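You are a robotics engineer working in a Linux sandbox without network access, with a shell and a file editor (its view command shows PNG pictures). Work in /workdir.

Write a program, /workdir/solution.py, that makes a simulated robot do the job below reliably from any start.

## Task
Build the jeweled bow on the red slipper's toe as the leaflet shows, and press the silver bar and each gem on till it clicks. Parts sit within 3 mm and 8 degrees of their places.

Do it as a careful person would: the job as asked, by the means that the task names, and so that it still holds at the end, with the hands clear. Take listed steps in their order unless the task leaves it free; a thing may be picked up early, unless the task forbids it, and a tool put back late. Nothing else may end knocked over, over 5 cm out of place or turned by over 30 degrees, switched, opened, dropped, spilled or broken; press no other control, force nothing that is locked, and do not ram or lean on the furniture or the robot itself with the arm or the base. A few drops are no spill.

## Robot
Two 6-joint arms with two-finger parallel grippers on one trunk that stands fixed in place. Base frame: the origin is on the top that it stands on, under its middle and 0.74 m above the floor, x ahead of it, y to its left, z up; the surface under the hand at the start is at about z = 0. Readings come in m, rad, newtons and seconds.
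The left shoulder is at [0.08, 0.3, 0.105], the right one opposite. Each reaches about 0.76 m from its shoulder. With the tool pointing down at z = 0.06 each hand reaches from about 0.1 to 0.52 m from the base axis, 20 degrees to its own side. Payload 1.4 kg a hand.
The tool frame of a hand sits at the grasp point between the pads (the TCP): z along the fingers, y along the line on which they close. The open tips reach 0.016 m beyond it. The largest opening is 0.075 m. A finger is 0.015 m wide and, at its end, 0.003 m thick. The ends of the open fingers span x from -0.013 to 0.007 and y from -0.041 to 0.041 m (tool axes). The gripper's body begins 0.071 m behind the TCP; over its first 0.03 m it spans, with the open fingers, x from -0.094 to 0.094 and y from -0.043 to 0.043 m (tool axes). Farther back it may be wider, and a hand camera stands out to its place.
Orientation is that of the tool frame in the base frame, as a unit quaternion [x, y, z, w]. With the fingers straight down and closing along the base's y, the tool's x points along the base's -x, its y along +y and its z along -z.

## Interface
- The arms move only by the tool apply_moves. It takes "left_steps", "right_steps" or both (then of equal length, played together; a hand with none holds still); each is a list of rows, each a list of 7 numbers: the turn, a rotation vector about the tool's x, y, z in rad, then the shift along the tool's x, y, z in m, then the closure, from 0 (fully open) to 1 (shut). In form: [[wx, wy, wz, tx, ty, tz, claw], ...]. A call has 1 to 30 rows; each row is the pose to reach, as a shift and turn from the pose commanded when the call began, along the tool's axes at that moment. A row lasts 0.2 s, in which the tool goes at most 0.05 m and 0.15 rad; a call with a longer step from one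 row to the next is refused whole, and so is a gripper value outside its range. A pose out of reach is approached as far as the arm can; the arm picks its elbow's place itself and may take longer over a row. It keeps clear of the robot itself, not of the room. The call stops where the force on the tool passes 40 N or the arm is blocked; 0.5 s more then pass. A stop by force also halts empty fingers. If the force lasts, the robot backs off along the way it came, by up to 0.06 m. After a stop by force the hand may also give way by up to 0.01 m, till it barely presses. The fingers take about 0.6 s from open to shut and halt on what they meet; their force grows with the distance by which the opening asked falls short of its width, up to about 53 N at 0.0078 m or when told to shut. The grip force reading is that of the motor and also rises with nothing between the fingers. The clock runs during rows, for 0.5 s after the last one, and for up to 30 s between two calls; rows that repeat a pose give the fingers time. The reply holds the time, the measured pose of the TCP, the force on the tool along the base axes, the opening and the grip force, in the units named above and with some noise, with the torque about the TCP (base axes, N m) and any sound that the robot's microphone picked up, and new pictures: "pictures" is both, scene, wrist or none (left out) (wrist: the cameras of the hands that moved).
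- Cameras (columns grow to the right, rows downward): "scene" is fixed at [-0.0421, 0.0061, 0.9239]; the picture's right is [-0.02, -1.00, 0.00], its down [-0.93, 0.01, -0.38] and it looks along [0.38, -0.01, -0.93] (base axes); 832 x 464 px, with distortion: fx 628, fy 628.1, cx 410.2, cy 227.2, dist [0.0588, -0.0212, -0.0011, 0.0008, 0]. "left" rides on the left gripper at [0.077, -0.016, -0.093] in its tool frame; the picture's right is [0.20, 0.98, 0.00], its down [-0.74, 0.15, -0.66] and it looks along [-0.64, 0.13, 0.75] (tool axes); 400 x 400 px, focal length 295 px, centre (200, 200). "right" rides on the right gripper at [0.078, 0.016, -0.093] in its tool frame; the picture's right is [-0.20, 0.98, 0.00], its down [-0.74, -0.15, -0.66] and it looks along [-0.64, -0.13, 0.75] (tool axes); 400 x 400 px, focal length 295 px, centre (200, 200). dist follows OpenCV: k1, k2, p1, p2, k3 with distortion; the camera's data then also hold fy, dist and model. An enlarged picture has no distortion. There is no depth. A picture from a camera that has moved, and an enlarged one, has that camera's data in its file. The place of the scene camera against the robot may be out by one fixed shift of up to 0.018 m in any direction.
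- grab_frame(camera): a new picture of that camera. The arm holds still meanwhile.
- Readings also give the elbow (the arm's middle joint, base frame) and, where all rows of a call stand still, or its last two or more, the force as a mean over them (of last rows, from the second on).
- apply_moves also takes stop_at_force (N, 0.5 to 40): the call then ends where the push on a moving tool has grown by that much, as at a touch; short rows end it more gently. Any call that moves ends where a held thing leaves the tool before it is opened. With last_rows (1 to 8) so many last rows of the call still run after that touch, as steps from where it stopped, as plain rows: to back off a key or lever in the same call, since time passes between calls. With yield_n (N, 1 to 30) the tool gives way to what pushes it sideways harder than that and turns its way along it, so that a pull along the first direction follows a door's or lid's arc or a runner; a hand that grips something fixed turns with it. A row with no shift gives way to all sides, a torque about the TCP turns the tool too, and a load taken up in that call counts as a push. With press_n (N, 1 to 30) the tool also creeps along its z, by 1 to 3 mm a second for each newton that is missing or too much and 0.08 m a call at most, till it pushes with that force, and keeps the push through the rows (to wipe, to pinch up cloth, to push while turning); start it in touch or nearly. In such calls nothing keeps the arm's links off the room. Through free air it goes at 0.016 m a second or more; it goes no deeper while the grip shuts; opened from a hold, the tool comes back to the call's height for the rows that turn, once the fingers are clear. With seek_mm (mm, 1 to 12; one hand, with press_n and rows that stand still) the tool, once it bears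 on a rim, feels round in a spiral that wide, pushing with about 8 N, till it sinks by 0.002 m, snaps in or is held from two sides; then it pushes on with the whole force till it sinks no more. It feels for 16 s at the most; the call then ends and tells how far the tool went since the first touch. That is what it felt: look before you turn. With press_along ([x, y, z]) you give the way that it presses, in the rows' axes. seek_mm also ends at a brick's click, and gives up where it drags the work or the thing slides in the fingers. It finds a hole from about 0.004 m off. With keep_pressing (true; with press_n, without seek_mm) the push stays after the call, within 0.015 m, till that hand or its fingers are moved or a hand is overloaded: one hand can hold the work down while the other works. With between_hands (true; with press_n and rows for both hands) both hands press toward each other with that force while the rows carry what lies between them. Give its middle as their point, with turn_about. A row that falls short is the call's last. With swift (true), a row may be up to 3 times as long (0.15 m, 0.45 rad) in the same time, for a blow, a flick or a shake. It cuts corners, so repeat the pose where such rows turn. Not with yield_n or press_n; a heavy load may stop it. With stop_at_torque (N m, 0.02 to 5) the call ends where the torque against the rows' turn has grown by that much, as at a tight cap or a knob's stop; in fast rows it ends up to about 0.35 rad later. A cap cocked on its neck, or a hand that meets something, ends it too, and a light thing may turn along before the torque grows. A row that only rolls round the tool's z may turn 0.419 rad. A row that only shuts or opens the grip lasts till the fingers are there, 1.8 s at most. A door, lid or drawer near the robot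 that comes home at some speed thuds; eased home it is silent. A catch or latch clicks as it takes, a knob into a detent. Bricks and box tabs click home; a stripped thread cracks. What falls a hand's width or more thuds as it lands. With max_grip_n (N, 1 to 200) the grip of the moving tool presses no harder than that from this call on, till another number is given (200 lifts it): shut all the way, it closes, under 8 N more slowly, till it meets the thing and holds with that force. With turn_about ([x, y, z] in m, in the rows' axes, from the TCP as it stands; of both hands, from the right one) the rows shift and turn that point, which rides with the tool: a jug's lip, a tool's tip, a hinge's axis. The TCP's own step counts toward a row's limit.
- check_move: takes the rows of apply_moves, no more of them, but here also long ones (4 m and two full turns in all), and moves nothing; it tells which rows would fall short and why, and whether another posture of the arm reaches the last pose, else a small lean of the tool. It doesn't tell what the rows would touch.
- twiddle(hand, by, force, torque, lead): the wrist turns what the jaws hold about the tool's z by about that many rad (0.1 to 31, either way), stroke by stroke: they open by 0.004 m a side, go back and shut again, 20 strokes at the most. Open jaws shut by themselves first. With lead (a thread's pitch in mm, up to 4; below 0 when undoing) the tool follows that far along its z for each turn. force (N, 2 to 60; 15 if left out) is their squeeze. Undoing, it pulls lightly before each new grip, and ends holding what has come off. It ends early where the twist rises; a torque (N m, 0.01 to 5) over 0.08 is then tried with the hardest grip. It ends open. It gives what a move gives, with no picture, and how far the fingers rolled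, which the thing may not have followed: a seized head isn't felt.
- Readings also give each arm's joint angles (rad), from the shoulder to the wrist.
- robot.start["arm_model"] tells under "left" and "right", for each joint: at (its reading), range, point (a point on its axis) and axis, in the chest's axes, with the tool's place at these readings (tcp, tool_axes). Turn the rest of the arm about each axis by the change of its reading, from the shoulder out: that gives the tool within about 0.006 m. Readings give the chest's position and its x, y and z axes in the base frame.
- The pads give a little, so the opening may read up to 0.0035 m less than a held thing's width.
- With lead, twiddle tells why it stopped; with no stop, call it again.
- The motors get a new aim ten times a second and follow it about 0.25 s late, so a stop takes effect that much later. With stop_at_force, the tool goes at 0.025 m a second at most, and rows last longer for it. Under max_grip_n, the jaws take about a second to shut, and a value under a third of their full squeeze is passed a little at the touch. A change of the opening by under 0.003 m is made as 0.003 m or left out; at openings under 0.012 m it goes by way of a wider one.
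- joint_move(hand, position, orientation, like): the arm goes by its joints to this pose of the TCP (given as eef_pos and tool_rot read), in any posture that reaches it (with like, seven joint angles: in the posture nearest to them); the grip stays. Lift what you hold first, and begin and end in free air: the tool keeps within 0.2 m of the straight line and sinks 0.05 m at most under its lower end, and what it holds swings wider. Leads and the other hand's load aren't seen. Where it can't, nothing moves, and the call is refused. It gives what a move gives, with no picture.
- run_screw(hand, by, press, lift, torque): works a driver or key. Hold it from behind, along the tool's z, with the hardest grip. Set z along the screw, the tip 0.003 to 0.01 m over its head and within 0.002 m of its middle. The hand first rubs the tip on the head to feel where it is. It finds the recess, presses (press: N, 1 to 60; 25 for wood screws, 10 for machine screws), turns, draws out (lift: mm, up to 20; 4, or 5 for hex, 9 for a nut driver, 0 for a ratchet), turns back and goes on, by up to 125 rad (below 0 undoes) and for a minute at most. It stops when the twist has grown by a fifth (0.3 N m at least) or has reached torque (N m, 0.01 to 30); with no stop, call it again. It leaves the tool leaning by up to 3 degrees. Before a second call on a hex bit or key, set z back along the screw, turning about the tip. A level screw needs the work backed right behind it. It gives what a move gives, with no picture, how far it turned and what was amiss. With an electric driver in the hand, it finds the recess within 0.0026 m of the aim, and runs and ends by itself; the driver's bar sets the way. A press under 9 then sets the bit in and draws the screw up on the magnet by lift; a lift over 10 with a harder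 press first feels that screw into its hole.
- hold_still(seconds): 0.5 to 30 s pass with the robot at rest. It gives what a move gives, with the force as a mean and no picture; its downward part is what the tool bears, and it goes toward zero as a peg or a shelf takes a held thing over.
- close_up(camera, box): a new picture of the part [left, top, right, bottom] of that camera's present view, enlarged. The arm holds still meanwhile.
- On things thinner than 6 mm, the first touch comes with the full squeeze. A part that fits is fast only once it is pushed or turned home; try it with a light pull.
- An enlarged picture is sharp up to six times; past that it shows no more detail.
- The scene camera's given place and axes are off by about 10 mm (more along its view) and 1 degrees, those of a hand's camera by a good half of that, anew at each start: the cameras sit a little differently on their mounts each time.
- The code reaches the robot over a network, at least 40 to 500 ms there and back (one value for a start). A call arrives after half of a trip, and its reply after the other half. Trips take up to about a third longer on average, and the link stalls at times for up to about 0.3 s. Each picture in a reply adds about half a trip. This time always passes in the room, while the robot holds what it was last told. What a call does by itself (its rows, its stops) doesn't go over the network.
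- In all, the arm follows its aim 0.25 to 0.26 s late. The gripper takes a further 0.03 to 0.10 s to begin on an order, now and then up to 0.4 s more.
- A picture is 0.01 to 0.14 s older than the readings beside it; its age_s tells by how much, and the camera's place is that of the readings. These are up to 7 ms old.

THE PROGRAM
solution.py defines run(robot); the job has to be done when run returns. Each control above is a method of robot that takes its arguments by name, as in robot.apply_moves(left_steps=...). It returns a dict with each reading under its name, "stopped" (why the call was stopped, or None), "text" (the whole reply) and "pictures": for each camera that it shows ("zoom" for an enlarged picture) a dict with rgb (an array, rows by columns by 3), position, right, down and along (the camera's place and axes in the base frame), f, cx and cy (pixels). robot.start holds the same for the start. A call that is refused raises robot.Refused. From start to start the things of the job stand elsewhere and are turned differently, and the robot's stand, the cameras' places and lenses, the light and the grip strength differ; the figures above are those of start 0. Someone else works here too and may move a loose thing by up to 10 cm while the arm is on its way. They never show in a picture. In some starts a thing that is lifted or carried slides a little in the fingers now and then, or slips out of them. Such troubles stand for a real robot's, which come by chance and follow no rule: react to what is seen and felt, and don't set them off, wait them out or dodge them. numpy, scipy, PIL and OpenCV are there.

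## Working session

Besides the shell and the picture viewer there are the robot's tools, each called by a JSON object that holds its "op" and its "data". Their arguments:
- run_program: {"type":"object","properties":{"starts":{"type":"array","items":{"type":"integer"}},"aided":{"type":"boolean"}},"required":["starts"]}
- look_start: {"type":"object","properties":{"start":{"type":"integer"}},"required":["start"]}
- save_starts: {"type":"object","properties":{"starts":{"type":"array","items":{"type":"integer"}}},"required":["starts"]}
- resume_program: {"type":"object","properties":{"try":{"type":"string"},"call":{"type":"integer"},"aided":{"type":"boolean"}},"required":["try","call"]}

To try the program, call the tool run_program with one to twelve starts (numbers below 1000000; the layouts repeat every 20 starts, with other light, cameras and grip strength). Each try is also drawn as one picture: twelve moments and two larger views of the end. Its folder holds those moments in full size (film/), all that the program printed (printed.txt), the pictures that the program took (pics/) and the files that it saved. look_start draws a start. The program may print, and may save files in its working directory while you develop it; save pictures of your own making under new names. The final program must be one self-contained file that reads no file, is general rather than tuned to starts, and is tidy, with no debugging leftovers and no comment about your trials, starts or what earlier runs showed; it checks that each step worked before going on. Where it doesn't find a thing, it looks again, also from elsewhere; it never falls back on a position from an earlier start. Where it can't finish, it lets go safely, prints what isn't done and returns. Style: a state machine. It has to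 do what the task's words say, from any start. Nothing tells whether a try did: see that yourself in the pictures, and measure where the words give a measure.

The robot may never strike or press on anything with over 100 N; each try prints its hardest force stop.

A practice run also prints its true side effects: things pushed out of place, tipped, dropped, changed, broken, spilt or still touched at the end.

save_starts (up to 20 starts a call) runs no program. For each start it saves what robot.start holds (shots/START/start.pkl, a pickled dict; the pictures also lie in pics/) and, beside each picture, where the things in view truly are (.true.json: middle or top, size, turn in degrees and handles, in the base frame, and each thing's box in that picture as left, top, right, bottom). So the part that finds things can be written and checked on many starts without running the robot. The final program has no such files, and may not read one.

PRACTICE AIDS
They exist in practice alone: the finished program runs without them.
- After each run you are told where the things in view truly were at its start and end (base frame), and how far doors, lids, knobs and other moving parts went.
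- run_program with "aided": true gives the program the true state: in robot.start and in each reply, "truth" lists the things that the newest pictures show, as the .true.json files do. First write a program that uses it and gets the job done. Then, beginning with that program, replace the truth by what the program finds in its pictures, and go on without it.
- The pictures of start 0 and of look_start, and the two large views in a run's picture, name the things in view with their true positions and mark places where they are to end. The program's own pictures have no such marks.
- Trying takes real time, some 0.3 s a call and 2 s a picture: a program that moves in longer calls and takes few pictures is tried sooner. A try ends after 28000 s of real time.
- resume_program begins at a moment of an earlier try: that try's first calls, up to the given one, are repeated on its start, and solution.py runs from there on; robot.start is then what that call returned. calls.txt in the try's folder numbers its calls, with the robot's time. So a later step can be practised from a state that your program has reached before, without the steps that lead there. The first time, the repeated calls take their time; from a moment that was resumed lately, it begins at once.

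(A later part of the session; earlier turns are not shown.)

```bash
cd /workdir && cat src/d_track.py
```

```text
# ---------------------------------------------------------------- measuring outlines

class View:
    """A picture; `pose` is where the robot says that its camera is."""

    def __init__(self, picture):
        self.rgb = np.asarray(picture["rgb"], np.float32)
        self.f = float(picture["f"])
        self.centre = np.array([picture["cx"], picture["cy"]], float) - 0.5
        self.size = np.array(self.rgb.shape[1::-1])
        axes = np.array([picture["right"], picture["down"], picture["along"]], float).T
        self.pose = frame(rot(rotvec(axes)), picture["position"])
        self.level = float(np.median(self.rgb))
        self.set_white(np.ones(3))

    def set_white(self, white):
        self.white, self.cache = white, {}

    def features(self, blur):
        """Shares of red, green and blue and the logarithm of the brightness."""
        if blur not in self.cache:
            c = cv2.GaussianBlur(self.rgb, (0, 0), blur) / self.white.astype(np.float32) + 5
            total = c.sum(2, keepdims=True)
            self.cache[blur] = np.dstack([c / total, np.log(total)])
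        return self.cache[blur]

    def project(self, X):
        return self.centre + self.f * X[..., :2] / np.maximum(X[..., 2:], 1e-6)

    def rays(self, uv):
        uv = np.asarray(uv, float)
        return np.concatenate([(uv - self.centre) / self.f, np.ones(uv.shape[:-1] + (1,))], -1)

    def holds(self, uv, border=0):
        return np.all((uv >= border) & (uv <= self.size - 1 - border), -1)


def sample(image, uv):
    uv = uv.astype(np.float32)
    return cv2.remap(image, uv[..., 0], uv[..., 1], cv2.INTER_LINEAR, borderMode=cv2.BORDER_REPLICATE)


def cast(scene, rays):
    """First hits of camera rays on a list of (shape, pose in the camera's frame)."""
    depth, paint = np.full(len(rays), np.inf), np.full(len(rays), PAINT["other"])
    for shape, T in scene:
        t, p = shape.cast(inv(T)[:3, 3], rays @ T[:3, :3])
        nearer = t < depth
        depth[nearer], paint[nearer] = t[nearer], p[nearer]
    return depth, paint


def contrast_table():
    """For each pair of paints: how the features should step, how they are weighed, and
    whether the step may go either way."""
    n = len(TINT)
    change, weight, either = np.zeros((n, n, 4)), np.zeros((n, n, 4)), np.zeros((n, n), bool)
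    change[..., :3] = TINT[:, None] - TINT[None]
    weight[np.linalg.norm(change, axis=2) > 0.08, :3] = 1

    def by_brightness(a, b, amount, tint=0.0):
        for i, j, s in ((PAINT[a], PAINT[b], 1), (PAINT[b], PAINT[a], -1)):
            change[i, j, 3], weight[i, j] = s * amount, (tint, tint, tint, 0.2)

    for name in ("board", "pad", "wood", "paper", "other", "silver"):
        by_brightness("finger", name, -0.8)
    by_brightness("pad", "board", 0.18, tint=1.0)
    by_brightness("silver", "board", 0.2)
    by_brightness("silver", "pad", 0.2)
    for name in ("board", "pad"):
        either[PAINT["silver"], PAINT[name]] = either[PAINT[name], PAINT["silver"]] = True
    for name in TINTS:
        if name != "finger":
            weight[PAINT["other"], PAINT[name]] = weight[PAINT[name], PAINT["other"]] = 0
    return change, weight, either


CHANGE, WEIGHT, EITHER = contrast_table()
TINT_GAP = np.linalg.norm(TINT[:, None] - TINT[None], axis=2)


class Outline:
    """Points on the visible outline of `parts`, (shape, pose in the frame T) each."""

    def __init__(self, view, T, parts, others, count=250, gap=3.0):
        scene = [(s, T @ P) for s, P in parts] + list(others)
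        ends, out, paint, sides = [], [], [], []
        for shape, P in parts:
            C = T @ P
            slant = np.einsum("efk,ek->ef", shape.faces, unit(inv(C)[:3, 3] - shape.ends[:, 0]))
            low, high = slant.min(1), slant.max(1)
            crease = shape.glossy & (low > 0) & (low < 0.36) & (high > 0.36)
            rim = crease | (low <= 0) & (high > 0.14 * shape.glossy)
            spans = np.take_along_axis(shape.spans, slant.argsort(1), 1)
            sides.append((spans * np.c_[low * crease, high * (high < 0.45) * shape.glossy])[rim])
            ends.append(carry(C, shape.ends[rim]))
            out.append(shape.faces[rim].sum(1) @ C[:3, :3].T)
            paint.append(shape.paint[shape.owner[rim]])
        ends, out, paint, sides = map(np.concatenate, (ends, out, paint, sides))
        uv = view.project(ends)
        length = np.linalg.norm(uv[:, 1] - uv[:, 0], axis=1)
        seen = (ends[..., 2].min(1) > 0.02) & view.holds(uv.mean(1), -length[:, None] / 2)
        run = np.r_[0, np.cumsum(length * seen)]
        spacing = max(2.0, run[-1] / (3 * count))
        at = np.arange(spacing / 2, run[-1], spacing)
        e = np.searchsorted(run, at, side="right") - 1
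        X = ends[e, 0] + ((at - run[e]) / length[e])[:, None] * (ends[e, 1] - ends[e, 0])
        along = unit(uv[e, 1] - uv[e, 0])
        n = np.c_[along[:, 1], -along[:, 0]]
        plane = np.cross(ends[e, 0], ends[e, 1])
        n *= np.sign(np.sum(plane[:, :2] * n, 1) * np.sum(plane * out[e], 1))[:, None]
        u, inner = view.project(X), paint[e]
        keep = view.holds(u, 4)
        X, u, n, inner = X[keep], u[keep], n[keep], inner[keep]
        sides = sides[e][keep] * view.f / X[:, 2:]
        beyond = u + 1.1 * sides[:, :1] * n
        depth, found = cast(scene, view.rays(np.vstack([u - gap * n, u - 0.1 * n, beyond + 0.1 * n, beyond + gap * n])))
        depth, found = depth.reshape(4, -1), found.reshape(4, -1)
        outer = found[3]
        keep = ((found[0] == inner) & (depth[1] > X[:, 2] - 0.004) & (depth[2] > X[:, 2] - 0.0005)
                & (found[2] != inner) & (TINT_GAP[found[2], outer] < 0.08) & WEIGHT[inner, outer].any(1))
        keep = np.flatnonzero(keep)
        keep = keep[np.linspace(0, len(keep) - 1, min(len(keep), count)).astype(int)]
        self.view = view
        self.X, self.u, self.n = carry(inv(T), X[keep]), u[keep], n[keep]
        self.inner, self.outer = inner[keep], outer[keep]
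        self.leeway = np.where(sides[keep].max(1) > 3, 0.6 * sides[keep].max(1), np.inf)
        self.weight = WEIGHT[self.inner, self.outer]
        self.change = CHANGE[self.inner, self.outer] * self.weight

    def jacobian(self, T):
        """The points in the picture, and how they move with a small step of the frame T."""
        C = carry(T, self.X)
        D = np.zeros((len(C), 2, 3))
        D[:, 0, 0] = D[:, 1, 1] = 1
        D[:, :, 2] = -C[:, :2] / C[:, 2:]
        D = (D * (self.view.f / C[:, 2])[:, None, None]) @ T[:3, :3]
        return self.view.project(C), np.concatenate([np.cross(self.X[:, None], D), D], 2)

    def likeness(self, jump):
        """How well steps in the features (points by guesses by 4) match: about 1 if they do."""
        size = np.linalg.norm(self.change, axis=1)[:, None]
        jump = jump * self.weight[:, None] / size[..., None]
        share = np.einsum("ptk,pk->pt", jump, self.change / size)
        astray = np.sqrt(np.maximum(np.sum(jump * jump, 2) - share ** 2, 0))
        either = EITHER[self.inner, self.outer][:, None]
        return np.where(either, np.abs(share), share) - 1.2 * astray

    def snap(self, reach):
        """Finds each point's edge in the picture, within `reach` px along its normal."""
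        view, w = self.view, 6
        s = np.arange(-2 * int(reach + 1) - w - 6, 2 * int(reach + 1) + w + 7) / 2
        uv = self.u[:, None] + s[:, None] * self.n[:, None]
        total = np.cumsum(sample(view.features(0.6), uv), 1)
        jump = (total[:, w:-w - 1] - total[:, :-2 * w - 1] - total[:, 2 * w + 1:] + total[:, w + 1:-w]) / w
        where = s[w + 1:-w]
        like = self.likeness(jump) * view.holds(uv[:, w + 1:-w], 2)
        peak = np.zeros_like(like, bool)
        peak[:, 5:-5] = (like[:, 5:-5] >= like[:, 4:-6]) & (like[:, 5:-5] >= like[:, 6:-4])
        merit = np.minimum(like, 1.0) * peak * (np.abs(where) < self.leeway[:, None]) / (1 + (where / reach) ** 2)
        best, rows = merit.argmax(1), np.arange(len(merit))
        self.found = merit[rows, best] > 0.18
        a, b = TINT[self.inner], TINT[self.outer]
        swap = (np.linalg.norm(a - 1 / 3, axis=1) < np.linalg.norm(b - 1 / 3, axis=1))[:, None]
        plain = unit(np.where(swap, a, b))
        channel = (a - b) - plain * np.sum((a - b) * plain, 1, keepdims=True)
        channel = np.where(self.weight[:, 3:] > 0, np.sign(jump[rows, best, 3:]), channel)
        level = np.einsum("psk,pk->ps", sample(view.rgb, uv) / view.white, channel)
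        near = np.clip(best, 5, len(where) - 6)[:, None] + w + 1 + np.arange(-4, 5)
        slope = np.maximum(level[rows[:, None], near - 1] - level[rows[:, None], near + 1], 1e-6) ** 2
        self.edge = self.u + self.n * (np.sum(slope * s[near], 1) / slope.sum(1))[:, None]
        glare = sample(view.rgb, self.u[:, None] + np.array([[-3], [3]]) * self.n[:, None]).min(2).max(1) > 248
        self.excused = np.isfinite(self.leeway) | glare & (self.weight[:, 3] > 0) | (self.inner == PAINT["pad"])


class Fit:
    """A measured pose: the share of the outline and the number of its points that were found, and
    the information that they give on a step of the pose."""

    def __init__(self, T, share=0.0, points=0, information=np.zeros((6, 6))):
        self.T, self.share, self.points, self.information = T, share, points, information
        self.merit = share - 12 / max(points, 1)


def spread(turn, shift):
    """The prior of a pose: columns are its independent errors, from sizes in degrees and mm."""
    return np.diag(np.r_[np.broadcast_to(turn, 3) * DEG, np.broadcast_to(shift, 3) * MM])


def search(view, T, prior, parts, others):
    """The error within the prior at which the outline matches best, by shrinking random guesses."""
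    rng = np.random.default_rng(0)
    z, scatter = np.zeros(prior.shape[1]), np.eye(prior.shape[1]) * 1.2
    for _ in range(7):
        P = T @ step(prior @ z)
        line = Outline(view, P, parts, others, count=140)
        if len(line.X) < 8:
            break
        J = line.jacobian(P)[1] @ prior
        size = np.sqrt(np.mean(np.sum(np.einsum("pk,pkz->pz", line.n, J @ scatter) ** 2, 1)))
        if size < 1.5:
            break
        guesses = rng.standard_normal((900, len(z))) @ scatter.T
        guesses[0] = 0
        uv = line.u[:, None] + np.einsum("pkz,tz->ptk", J, guesses)
        blur = 1.0 if size < 6 else 2.0 if size < 14 else 3.5
        image, across = view.features(blur), line.n[:, None] * (1 + 1.4 * blur)
        like = line.likeness(sample(image, uv - across) - sample(image, uv + across))
        score = np.mean(np.clip(like, 0, 0.8) * view.holds(uv), 0) - 0.002 * np.sum((z + guesses) ** 2, 1)
        best = guesses[np.argsort(-score)[:25]]
        z = z + best[0]
        around = best - best[0]
        scatter = np.linalg.cholesky(0.5 * around.T @ around / len(best) + 0.03 * scatter @ scatter.T)
    return z


def measure(view, T, prior, parts, others=(), wide=True):
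    """Fits the pose T (in the camera's frame) that carries `parts` to a picture. Blur may swell or
    shrink a whole outline a little; that is fitted along and then dropped."""
    z = search(view, T, prior, parts, others) if wide else np.zeros(prior.shape[1])
    P, swell = T @ step(prior @ z), 0.0
    for reach in (7, 4, 3):
        line = Outline(view, P, parts, others)
        if not len(line.X):
            return Fit(T)
        line.snap(reach)
        for loose in (0.5 * reach, 0.3 * reach, 0.9, 0.9):
            u, J = line.jacobian(P)
            scale = MM * view.f / carry(P, line.X)[:, 2]
            J = np.c_[np.einsum("pk,pkx->px", line.n, J), np.hypot(0.25, 0.08 * scale)]
            miss, noise = np.sum(line.n * (line.edge - u), 1), np.hypot(0.4, 0.06 * scale)
            left = miss - swell * J[:, 6]
            good = line.found & (np.abs(left) < 3 * noise)
            weight = line.found / (1 + (left / (2 * noise * loose)) ** 2) ** 2 / noise ** 2
            weight *= min(1.0, 50 / max(line.found.sum(), 1))
            information, pull = np.diag([0.0] * 6 + [1]) + J.T @ (J * weight[:, None]), J.T @ (weight * miss)
            swell, share = pull[6] / information[6, 6], information[:6, 6] / information[6, 6]
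            information, pull = information[:6, :6] - np.outer(share, information[6, :6]), pull[:6] - share * pull[6]
            z = z + np.linalg.solve(prior.T @ information @ prior + np.eye(len(z)), prior.T @ pull - z)
            P = T @ step(prior @ z)
    missing = np.sum(~good * (1 - 0.75 * line.excused))
    return Fit(P, good.sum() / max(good.sum() + missing, 1), good.sum(), information)
```

```bash
cd /workdir && cat src/h_see.py
```

```text
# ---------------------------------------------------------------- measuring the parts

def colouring(view, paint):
    """For each pixel, how strongly it has the paint's colour: plainly from 1 on."""
    r, g, b = np.moveaxis(view.features(1.0)[..., :3], 2, 0)
    return {"red": (r - np.maximum(g, b)) / 0.33, "green": (g - np.maximum(r, b)) / 0.14,
            "blue": (b - np.maximum(r, g)) / 0.12, "gold": (g - b) / 0.27 * (np.abs(r - g - 0.11) < 0.11)}[paint]


def cover(view, scene, grow):
    """The pixels that these things, in the camera's frame, cover when grown by some metres."""
    mask = np.zeros(view.rgb.shape[:2], np.uint8)
    for shape, T in scene:
        for corners in shape.corners:
            C = carry(T, corners)
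            pairs = (C[:, None] + np.linspace(0, 1, 9)[:, None, None, None] * (C - C[:, None])).reshape(-1, 3)
            C = C if C[:, 2].min() > 0.02 else pairs[pairs[:, 2] > 0.02]
            if len(C):
                uv = view.project(C)[:, None] + COMPASS[::4] * (view.f * grow / C[:, 2, None, None])
                hull = cv2.convexHull(np.clip(uv, -2e4, 2e4).reshape(-1, 2).astype(np.int32))
                cv2.fillConvexPoly(mask, hull, 1)
    return mask > 0


def strangers(view, T, world, paint, without=(), grow=0.003):
    """The pixels of a colour that no known thing explains; the board's frame is at T."""
    alike = {"red": [(SLIPPER, T @ world.plate)], "blue": [(POST, T @ world.base)]}
    explained = cover(view, alike.get(paint, []), grow)
    for thing in sorted(world.things, key=lambda t: t.seated):
        if thing.T is not None and thing not in without:
            if thing.kind.paint == paint:
                explained |= cover(view, [(thing.shape, T @ thing.T)], grow)
            elif thing.seated:
                explained &= ~cover(view, [(thing.shape, T @ thing.T)], 0)
    drawings = [(LEAFLET, T @ world.leaflet @ flat(0.014, y, 0.02)) for y in (-0.2, 0, 0.2)]
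    return (colouring(view, paint) > 1) & ~explained & ~cover(view, drawings, 0)


def patches(mask):
    count, labels = cv2.connectedComponents(cv2.morphologyEx(mask.astype(np.uint8), cv2.MORPH_OPEN,
                                                             np.ones((2, 2), np.uint8)))
    found = np.argwhere(labels)
    order = labels[tuple(found.T)]
    return [found[order == k, ::-1].astype(float) for k in range(1, count)]


def spot(view, T, world, kind, without=(), anywhere=False, hand=()):
    """Poses in which things of a kind seem to lie, but for the known ones; the likeliest first. Unless
    they may be anywhere, the slipper is passed over."""
    if kind is BAR:
        return spot_bar(view, T, world, without, hand)
    ground, stack = ([(shape, T @ P) for shape, P in scene] for scene in (world.fixed(), world.stack()))
    found = []
    for uv in patches(strangers(view, T, world, kind.paint, without)):
        ray = view.rays(uv.mean(0))
        low, high = (cast(scene, ray[None])[0][0] for scene in (ground, stack))
        down = -(ray @ T[:3, 2])
        if np.isfinite(low) and down > 0.05:
            depth = min(low, high) - 0.006 / down
            X = carry(inv(T), ray * depth)
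            size = len(uv) * (depth / view.f) ** 2 / kind.area
            ahead, aside, _ = carry(inv(world.leaflet), X)
            within = abs(X[0]) < 0.32 and abs(X[1]) < 0.5 and (ahead < 0.002 or abs(aside) > 0.23)
            if (0.25 if kind.gem else 0.13) < size < 3 and within and (anywhere or low < high):
                found.append((abs(np.log(size)) + (high < low), frame(None, X - kind.shape.middle)))
    return [P for _, P in sorted(found, key=lambda item: item[0])]


def spot_bar(view, T, world, without, hand):
    """Level poses in which the bar fits what is colourless but not plain; the likeliest first."""
    xs, ys, near = (np.arange(-r, r + MM, 2 * MM) for r in (0.26, 0.44, 0.06))
    spots = grid(xs, ys, [0.02]).reshape(len(xs), len(ys), 3)
    X = carry(T, spots)
    uv = view.project(X)
    known = cover(view, [(shape, T @ P) for shape, P in world.scene(without)[2:]] + list(hand), 0.004)
    clear = view.holds(uv, 2) & (X[..., 2] > 0.05) & (X[..., 2] < view.f * 2 * MM)
    clear &= sample(np.float32(known), uv) == 0
    features = sample(view.features(0.7), uv)
    plain = cv2.medianBlur(np.uint8(np.clip(features[..., 3] - 4, 0, 2.8) * 90), 31) / 90 + 4
    edges = np.hypot(*np.gradient(features[..., 3])) / 0.08 + np.abs(features[..., 3] - plain) / 0.5
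    sign = np.float32(np.minimum(edges, 1) * (np.ptp(features[..., :3], axis=2) < 0.1) * clear)
    yaws, scores = np.arange(0, 180, 5) * DEG, []
    for yaw in yaws:
        gap = BAR.shape.distance(grid(near, near, [0.0048]) @ rot(UP * yaw)).reshape(len(near), -1)
        inside, around = gap < 0.001, (gap > 0.004) & (gap < 0.01)
        scores.append(cv2.filter2D(sign, -1, inside / inside.sum() - around / around.sum()))
    score, yaw, found = np.max(scores, 0), yaws[np.argmax(scores, 0)], []
    while len(found) < 3 and score.max() > 0.3:
        best = np.unravel_index(score.argmax(), score.shape)
        found.append(frame(rot(UP * yaw[best]), spots[best] - UP * 0.004))
        score[np.linalg.norm(spots - spots[best], axis=2) < 0.04] = 0
    return found


class Blot:
    """The colour of a flat part in a picture, in which the board's frame is at T. Each pixel votes for or
    against the part being there, and less so where glare or something else may hide it."""

    def __init__(self, view, T, world, thing, hand):
        self.view, self.T, self.shape = view, T, thing.shape
        X, own, self.size = carry(T, thing.middle()), np.zeros(view.rgb.shape[:2], np.uint8), 300
        for uv in patches(strangers(view, T, world, thing.kind.paint, [thing], 0.0015) & ~cover(view, hand, 0)):
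            if np.linalg.norm(uv - view.project(X), axis=1).min() < 0.06 * view.f / X[2]:
                own[tuple(uv[:, ::-1].astype(int).T)] = 1
                self.size = max(self.size, len(uv))
        votes = np.clip((colouring(view, thing.kind.paint) - 0.6) / 0.4, -1, 1)
        votes = np.where(votes > 0, votes * cv2.dilate(own, np.ones((3, 3))), votes * (view.rgb.max(2) < 250))
        votes *= np.where(cover(view, [(shape, T @ P) for shape, P in world.stack()], 0) & (votes < 0), 0.6, 1)
        votes = np.float32(votes * ~cover(view, hand, 0.001))
        self.votes = {n: cv2.resize(votes, None, fx=1 / n, fy=1 / n, interpolation=cv2.INTER_AREA) for n in (1, 2, 4)}

    def count(self, poses, coarse):
        """The votes that the part gathers in each pose."""
        C, votes = self.T @ poses, self.votes[coarse]
        pieces = [self.view.project(X @ C[:, :3, :3].transpose(0, 2, 1) + C[:, None, :3, 3])
                  for X in self.shape.corners]
        pieces = [np.int32(np.clip((uv + 0.5) / coarse - 0.5, -999, 999) * 16) for uv in pieces]
        counts = []
        for outlines in zip(*pieces):
            mask = np.zeros_like(votes)
            for uv in outlines:
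                cv2.fillConvexPoly(mask, cv2.convexHull(uv), 1, shift=4)
            counts.append(np.sum(mask * votes))
        return np.array(counts) * coarse ** 2


def match(blots, poses, coarse=1):
    """How well a flat part covers its colour in each pose: about 1 at best."""
    return np.sum([blot.count(poses, coarse) for blot in blots], 0) / sum(blot.size for blot in blots)


def part_pose(thing, blots):
    """The pose, at any tilt, in which a flat part covers its colour best in these pictures, and how well.
    It is found by many climbs from random poses."""
    rng, middle = np.random.default_rng(0), thing.shape.middle
    toward = unit(inv(blots[-1].T)[:3, 3] - thing.middle())
    R = Rotation.from_quat(rng.standard_normal((4000, 4))).as_matrix()
    X = thing.middle() + rng.normal(0, 0.008, (4000, 3)) + np.outer(rng.normal(0, 0.015, 4000), toward)
    R[:200], X[0] = thing.T[:3, :3], thing.middle()
    score = match(blots, frames(R, X - R @ middle), 4)
    for climbers, guesses, coarse, strides in ((100, 15, 4, (16, 14, 12, 10, 8, 6)), (12, 40, 2, (8, 6, 5, 4, 3, 3)),
                                              (1, 80, 1, (4, 3, 2, 2, 1, 1, 0.5))):
        best = np.argsort(-score)[:climbers]
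        R, X = R[best], X[best]
        for stride in strides:
            x = rng.normal(0, stride, (climbers, guesses, 7)) * np.linspace(0, 1, guesses)[:, None]
            R = rot(x[..., :3].reshape(-1, 3) * DEG) @ np.repeat(R, guesses, 0)
            X = (X[:, None] + (0.4 * x[..., 3:6] + x[..., 6:] * toward) * MM).reshape(-1, 3)
            score = match(blots, frames(R, X - R @ middle), coarse)
            best = score.reshape(climbers, guesses).argmax(1) + guesses * np.arange(climbers)
            R, X, score = R[best], X[best], score[best]
    R = R[0] if R[0, 2, 2] > 0 else R[0] * [1, -1, -1]
    return frame(R, X[0] - R @ middle), score[0]


class Sight:
    """A gem's patch `uv` in a picture, in which the board's frame is at T: how far it reaches in each
    direction, and points on the edges between its facets with their normals."""

    def __init__(self, view, T, uv, scale):
        self.view, self.T, self.scale, self.reach = view, T, scale, (uv @ COMPASS.T).max(0)
        inside = cv2.fillConvexPoly(np.zeros(view.rgb.shape[:2], np.uint8), cv2.convexHull(uv.astype(np.int32)), 1)
        inside = cv2.distanceTransform(inside, cv2.DIST_L2, 3) > 0.6 * scale
        dy, dx = np.gradient(view.features(0.16 * scale)[..., 3])
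        grain = np.median(np.hypot(dx, dy)[inside]) + 1e-5
        edges = cv2.Canny(*(np.int16(np.clip(20 * d / grain, -2e4, 2e4)) for d in (dx, dy)), 80, 140, L2gradient=True)
        rows, columns = np.nonzero((edges > 0) & inside)
        some = np.random.default_rng(0).permutation(len(rows))[:120]
        self.points = np.c_[columns, rows][some].astype(float)
        self.normals = unit(np.c_[dx[rows, columns], dy[rows, columns]][some])

    def outline_misses(self, shape, middle, turns):
        """For each turn of the shape about its middle: the shift in mm that fits it best to the patch,
        and how far off it is then. Facets that are seen aslant lose their colour."""
        corners_of = np.abs(shape.planes[:, :3] @ shape.points.T + shape.planes[:, 3:]) < 1e-6
        shown = (unit(inv(self.T)[:3, 3] - middle) @ turns @ shape.planes[:, :3].T > 0.28) @ corners_of
        uv = self.view.project(carry(self.T, middle + (shape.points - shape.middle) @ turns.transpose(0, 2, 1)))
        misses = (self.reach - (uv @ COMPASS.T - 1e3 * ~shown[..., None]).max(1)) / self.scale
        free = np.c_[COMPASS, np.ones(len(COMPASS))]
        shifts = misses @ np.linalg.pinv(free).T
        return shifts[:, :2], np.log1p(((misses - shifts @ free.T) / 0.35) ** 2).mean(1)

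    def facet_misses(self, shape, middle, turns, shifts):
        """For each turn and shift, the share of the edges in the picture that the shape lacks."""
        ends = self.view.project(carry(self.T, middle + np.einsum("tij,eaj->teai", turns, shape.ends - shape.middle)))
        facing = np.einsum("ti,efi->tef", unit(inv(self.T)[:3, 3] - middle) @ turns, shape.faces).min(2) > 0
        run = (ends[:, :, 1] - ends[:, :, 0]) / self.scale
        along, half = unit(run), np.linalg.norm(run, axis=2)[..., None] / 2
        centre, points = ends.mean(2) / self.scale + shifts[:, None], self.points.T / self.scale
        across = along[..., ::-1] * [1, -1]
        aside, beyond = (np.abs(d @ points - np.sum(d * centre, 2)[..., None]) for d in (across, along))
        gaps = aside ** 2 + np.maximum(beyond - half, 0) ** 2 + (1.2 * along @ self.normals.T) ** 2
        gaps = np.where(facing[..., None], gaps, 9).min(1)
        return np.sum(gaps / (gaps + 0.35 ** 2), 1) / (len(self.points) + 10)


def gem_sight(view, T, world, gem):
    """The sight of a gem that lies near its supposed place, or None."""
    X = carry(T, gem.middle())
    scale = MM * view.f / X[2]
    mask = strangers(view, T, world, gem.kind.paint, [gem], grow=0.001).astype(np.uint8)
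    disc = lambda mm: cv2.getStructuringElement(cv2.MORPH_ELLIPSE, (2 * int(mm * scale / 2) + 1,) * 2)
    mask = cv2.morphologyEx(cv2.morphologyEx(mask, cv2.MORPH_OPEN, disc(0.5)), cv2.MORPH_CLOSE, disc(3))
    area = gem.kind.area * (scale / MM) ** 2
    found = [uv for uv in patches(mask) if 0.5 < len(uv) / area < 1.9 and view.holds(uv, 2).all()]
    if found:
        return Sight(view, T, min(found, key=lambda uv: np.linalg.norm(uv.mean(0) - view.project(X))), scale)


def gem_turns(kind):
    """Ways in which a gem may be turned, their tilts in degrees, and how unlikely each is to last."""
    period, facets = 360 / kind.turns, np.arange(0, 90, 10) if kind is RED_GEM else [0, 15]
    angles = [grid([0], [0, 180], np.arange(0, period, 2.5)), grid(np.arange(0, 360, 3), [90], [period / 2 % 45])]
    angles += [grid(np.linspace(0, 360, int(44 * np.sin(t * DEG)) + 1, endpoint=False), [t], facets)
               for t in np.arange(7.5, 180, 7.5)]
    unlikely = 0.1 * np.repeat(np.arange(len(angles)) > 1, [len(a) for a in angles])
    angles = np.vstack(angles)
    return Rotation.from_euler("ZYZ", angles, degrees=True).as_matrix(), angles[:, 1], unlikely


def gem_pose(world, gem, sights):
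    """The pose that fits the sights of a gem best, how badly (about 0.3 for a good fit), and by how much
    it leads any other tilt."""
    shape, middle, scene = gem.shape, gem.middle(), world.scene([gem])
    turns, tilts, cost = gem_turns(gem.kind)
    for _ in range(2):
        shifts, misses = zip(*(sight.outline_misses(shape, middle, turns) for sight in sights))
        rough = cost + 0.6 * np.mean(misses, 0)
        keep = np.concatenate([np.flatnonzero(tilts == t)[np.argsort(rough[tilts == t])[:12 if t % 90 else 30]]
                               for t in np.unique(tilts)])
        turns, tilts, cost, shifts = turns[keep], tilts[keep], cost[keep], np.array(shifts)[:, keep]
        total = rough[keep] + np.mean([s.facet_misses(shape, middle, turns, d) for s, d in zip(sights, shifts)], 0)
        best = total.argmin()
        X = middle + (shape.points - shape.middle) @ turns[best].T
        foot = X[X[:, 2] < X[:, 2].min() + 0.0012].mean(0)
        rows, pulls = [0.2 * UP], [0.2 * (world.floor(foot, middle[2] + 0.012, scene)[0] - X[:, 2].min())]
        for sight, shift in zip(sights, shifts[:, best]):
            X = carry(sight.T, middle)
            rows += list(np.c_[np.eye(2), -X[:2] / X[2]] @ sight.T[:3, :3])
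            pulls += list(shift * MM)
        middle = middle + np.linalg.lstsq(np.array(rows), np.array(pulls), rcond=None)[0]
    lead = total[np.abs(tilts - tilts[best]) > 25].min() - total[best]
    return frame(turns[best], middle - turns[best] @ shape.middle), total[best], lead


def rest_on_floor(world, gem):
    """Sets a gem that lies flat on one of its faces exactly on the floor; tells whether it does."""
    X = carry(gem.T, gem.shape.points)
    floor = world.floor(X[X[:, 2] < X[:, 2].min() + 0.0012], X[:, 2].max(), world.scene([gem]))
    gap = X[:, 2].min() - floor.max()
    level = abs(wrap(tilt_of(gem.T), np.pi / 2)) < 2 * DEG and abs(gap) < 0.0022
    if level or -0.003 < gap < 0:
        gem.T = shifted(gem.T, -UP * gap)
    return level


def about(point, turn, shift, axes=np.eye(4)):
    """A prior whose turns are about `point` and whose directions are those of `axes`, both given
    in the frame of the thing."""
    return adjoint(frame(axes[:3, :3], point)) @ spread(turn, shift)


def framed(arm, view, thing):
    """An enlarged picture of a thing."""
    T = inv(arm.mount) @ arm.grip if thing is arm.held else inv(arm.camera()) @ thing.T
    return arm.close_up(view, carry(T, thing.shape.points), 2.2 if thing.kind.gem else 1.25)


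def see_thing(arm, near, thing, turn, shift):
    """Measures a thing that lies about where it is thought to; the errors allowed are along the
    board's axes. Returns the fit, in the board's frame."""
    camera = arm.camera()
    prior = about(thing.shape.middle, turn, shift, inv(thing.T))
    fit = measure(near, inv(camera) @ thing.T, prior, [(thing.shape, np.eye(4))], arm.around([thing]))
    fit.T = camera @ fit.T
    return fit


def hunt_bar(arm, view, bar):
    """The pose, level or tilted, in which the bar's outline matches the picture best."""
    fits, middle = [], frame(None, bar.shape.middle)
    for T in [bar.T] + spot_bar(view, inv(arm.camera()), arm.world, [bar], arm.hand()):
        for tilt in np.array([(0, 0, 0), (22, 0, 0), (-22, 0, 0), (0, 22, 0), (0, -22, 0)]) * DEG:
            bar.T = T @ middle @ frame(rot(tilt), UP * 0.01 * tilt.any()) @ inv(middle)
            fits.append(see_thing(arm, view, bar, (9, 9, 7), 6))
            if fits[-1].merit > 0.8:
                return fits[-1].T
    return max(fits, key=lambda fit: fit.merit).T


def hunt_part(arm, view, thing):
    """The pose in which a coloured flat part matches this picture and those before, unless it has moved."""
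    T = inv(arm.camera())
    spots = spot(view, T, arm.world, thing.kind, [thing], True)
    if spots and not (thing.sights and thing.plain):
        thing.T = shifted(thing.T, carry(spots[0], thing.shape.middle) - thing.middle())
    thing.sights = thing.sights[-2:] + [Blot(view, T, arm.world, thing, arm.hand())]
    pose, score = part_pose(thing, thing.sights)
    if score < 0.7 and len(thing.sights) > 1:
        alone = part_pose(thing, thing.sights[-1:])
        if alone[1] > score + 0.25:
            pose, thing.sights = alone[0], thing.sights[-1:]
    return pose


def see_part(arm, view, thing):
    """Measures a loose flat part wherever it lies in the picture; tells whether it was found."""
    near, before = framed(arm, view, thing), thing.T
    if thing.level:
        fit = see_thing(arm, near, thing, (0.1, 0.1, 2), (2, 2, 0.1))
        if fit.merit > 0.6:
            thing.T, thing.plain = fit.T, True
            thing.level = arm.world.support(thing)[1]
            return True
    thing.T = (hunt_bar if thing.kind is BAR else hunt_part)(arm, view, thing)
    near = near if apart(before, thing.T)[0] < 0.008 else framed(arm, view, thing)
    fits = [Fit(thing.T), see_thing(arm, near, thing, 4, 2)]
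    height, steady = arm.world.support(thing)
    if steady and tilt_of(fits[1].T) < 12 * DEG:
        thing.T = flat(*fits[1].T[:2, 3], height, yaw_of(fits[1].T))
        fits.append(see_thing(arm, near, thing, (0.1, 0.1, 2), (3, 3, 0.1)))
    merits = [fit.merit for fit in fits]
    if thing.kind is not BAR:
        merits = match(thing.sights, np.array([fit.T for fit in fits])) - 0.15
    best = np.argmax(merits + np.array([0, 0.05, 0.1][:len(fits)]))
    thing.T, thing.level, thing.plain = fits[best].T, best == 2 and fits[2].merit > 0.45, merits[best] > 0.6
    return merits[best] > 0.45


def hidden(arm, thing):
    """The share of a thing that other things hide from the hand's camera."""
    X = carry(thing.T, thing.shape.points)
    X = carry(inv(arm.camera()), X[X[:, 2] > X[:, 2].min() + 0.002])
    return (cast(arm.around([thing]), unit(X))[0] < np.linalg.norm(X, axis=1) - 0.002).mean()


def line_of_sight(T, X):
    """Points that look like X to a camera in which the board's frame is at T, a little above and below X."""
    ray = X - inv(T)[:3, 3]
    return X + np.outer(np.linspace(-0.015, 0.015, 21), ray / ray[2])


def follow_gem(world, gem, T, X):
    """Takes a gem to X, where it seems to lie, or to where this line of sight crosses the last one.
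    Tells whether it could as well lie at another height, as it may by the board's edge."""
    line = line_of_sight(T, X)
    if not gem.sights:
        gem.guess(shifted(gem.T, X - gem.middle()))
    elif cdist(line, [gem.middle()]).min() > 0.0055:
        gaps = cdist(line, line_of_sight(gem.sights[-1].T, gem.middle())).min(1)
        if gaps.min() < 0.003:
            gem.T = shifted(gem.T, line[gaps.argmin()] - gem.middle())
        else:
            gem.guess(shifted(gem.T, X - gem.middle()))
    lying = np.abs(line[:, 2] - world.floor(line) - 0.0065) < 0.002
    return np.any(np.abs(line[lying, 2] - X[2]) > 0.008)


def see_gem(arm, view, gem):
    """Measures a loose gem wherever it lies in the picture; tells whether it was found. On the insole it
    runs into its mirror image, so only its place is taken."""
    world, T = arm.world, inv(arm.camera())
    places = [carry(P, gem.shape.middle) for P in spot(view, T, world, gem.kind, [gem], True)]
    if not places:
        return False
    doubtful = follow_gem(world, gem, T, min(places, key=lambda X: np.linalg.norm(X - gem.middle())))
    if world.in_slipper(gem):
        gem.T = flat(*(gem.middle() - gem.shape.middle))
        return True
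    near, miss = framed(arm, view, gem), np.inf
    sight = None if gem.sure and hidden(arm, gem) else gem_sight(near, T, world, gem)
    if sight:
        gem.sights = gem.sights[-1:] + [sight]
        gem.T, miss, lead = gem_pose(world, gem, gem.sights)
        if miss > 0.6 and len(gem.sights) > 1:
            alone = gem_pose(world, gem, [sight])
            if alone[1] < miss - 0.15:
                gem.sights, (gem.T, miss, lead) = [sight], alone
        gem.plain = miss < 0.6 and lead > 0.15 and (len(gem.sights) > 1 or not doubtful)
    gem.level = rest_on_floor(world, gem)
    tip, sink = (0.1, 0.1) if gem.level else (3, 0.7)
    fit = see_thing(arm, near, gem, (tip, tip, 3), (1, 1, sink))
    if fit.share > 0.55:
        gem.T = fit.T
    return fit.share > 0.55 or miss < 0.8


def see_held(arm, near, turn, shift):
    """Measures how the held thing sits in the hand; the errors allowed are along the tool's axes."""
    thing, T = arm.held, inv(arm.mount) @ arm.grip
    prior = about(carry(inv(arm.grip), [0, 0, TIP - 0.003]), turn, shift, inv(arm.grip))
    if thing.kind.turns > 4:
        prior = np.c_[prior, [0, 0, 8 * DEG, 0, 0, 0]]
    fit = measure(near, T, prior, [(thing.shape, np.eye(4))], arm.around()[:-1])
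    fit.T = arm.mount @ fit.T
    return fit


def in_place(arm, view, gem):
    """Whether a gem's colour shows where it should be."""
    place = cover(view, [(gem.shape, inv(arm.camera()) @ gem.T)], 0)
    return np.sum(place & (colouring(view, gem.kind.paint) > 1)) > 0.2 * place.sum()


def crown(world):
    """The uppermost things on the slipper that are fast to one another."""
    seated = [t for t in world.things if t.seated]
    return [t for t in seated if t.kind.clicks] or seated[-1:]


def see_stack(arm, near, top, turn, shift):
    """Measures where the slipper stands by these things on it. Returns the plate's fit."""
    world, camera = arm.world, arm.camera()
    parts = [(t.shape, inv(world.plate) @ t.T) for t in top] or [(SLIPPER, np.eye(4))]
    others = [(shape, T) for shape, T in arm.around(top) if top or shape is not SLIPPER]
    droop, edge = 7 * any(t.kind is RIBBON for t in top), frame(None, (-0.0108, 0, 0))
    T = inv(camera) @ world.plate @ edge @ step([0, -droop * DEG, 0, 0, 0, 0]) @ inv(edge)
    fit = measure(near, T, about(edge[:3, 3], (0.1, 0.1 + droop / 2, turn), (shift, shift, 0.1)), parts, others)
    plate = camera @ fit.T
    fit.T = flat(*carry(plate, UP * 0.0025)[:2], world.plate[2, 3], yaw_of(plate))
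    return fit
```

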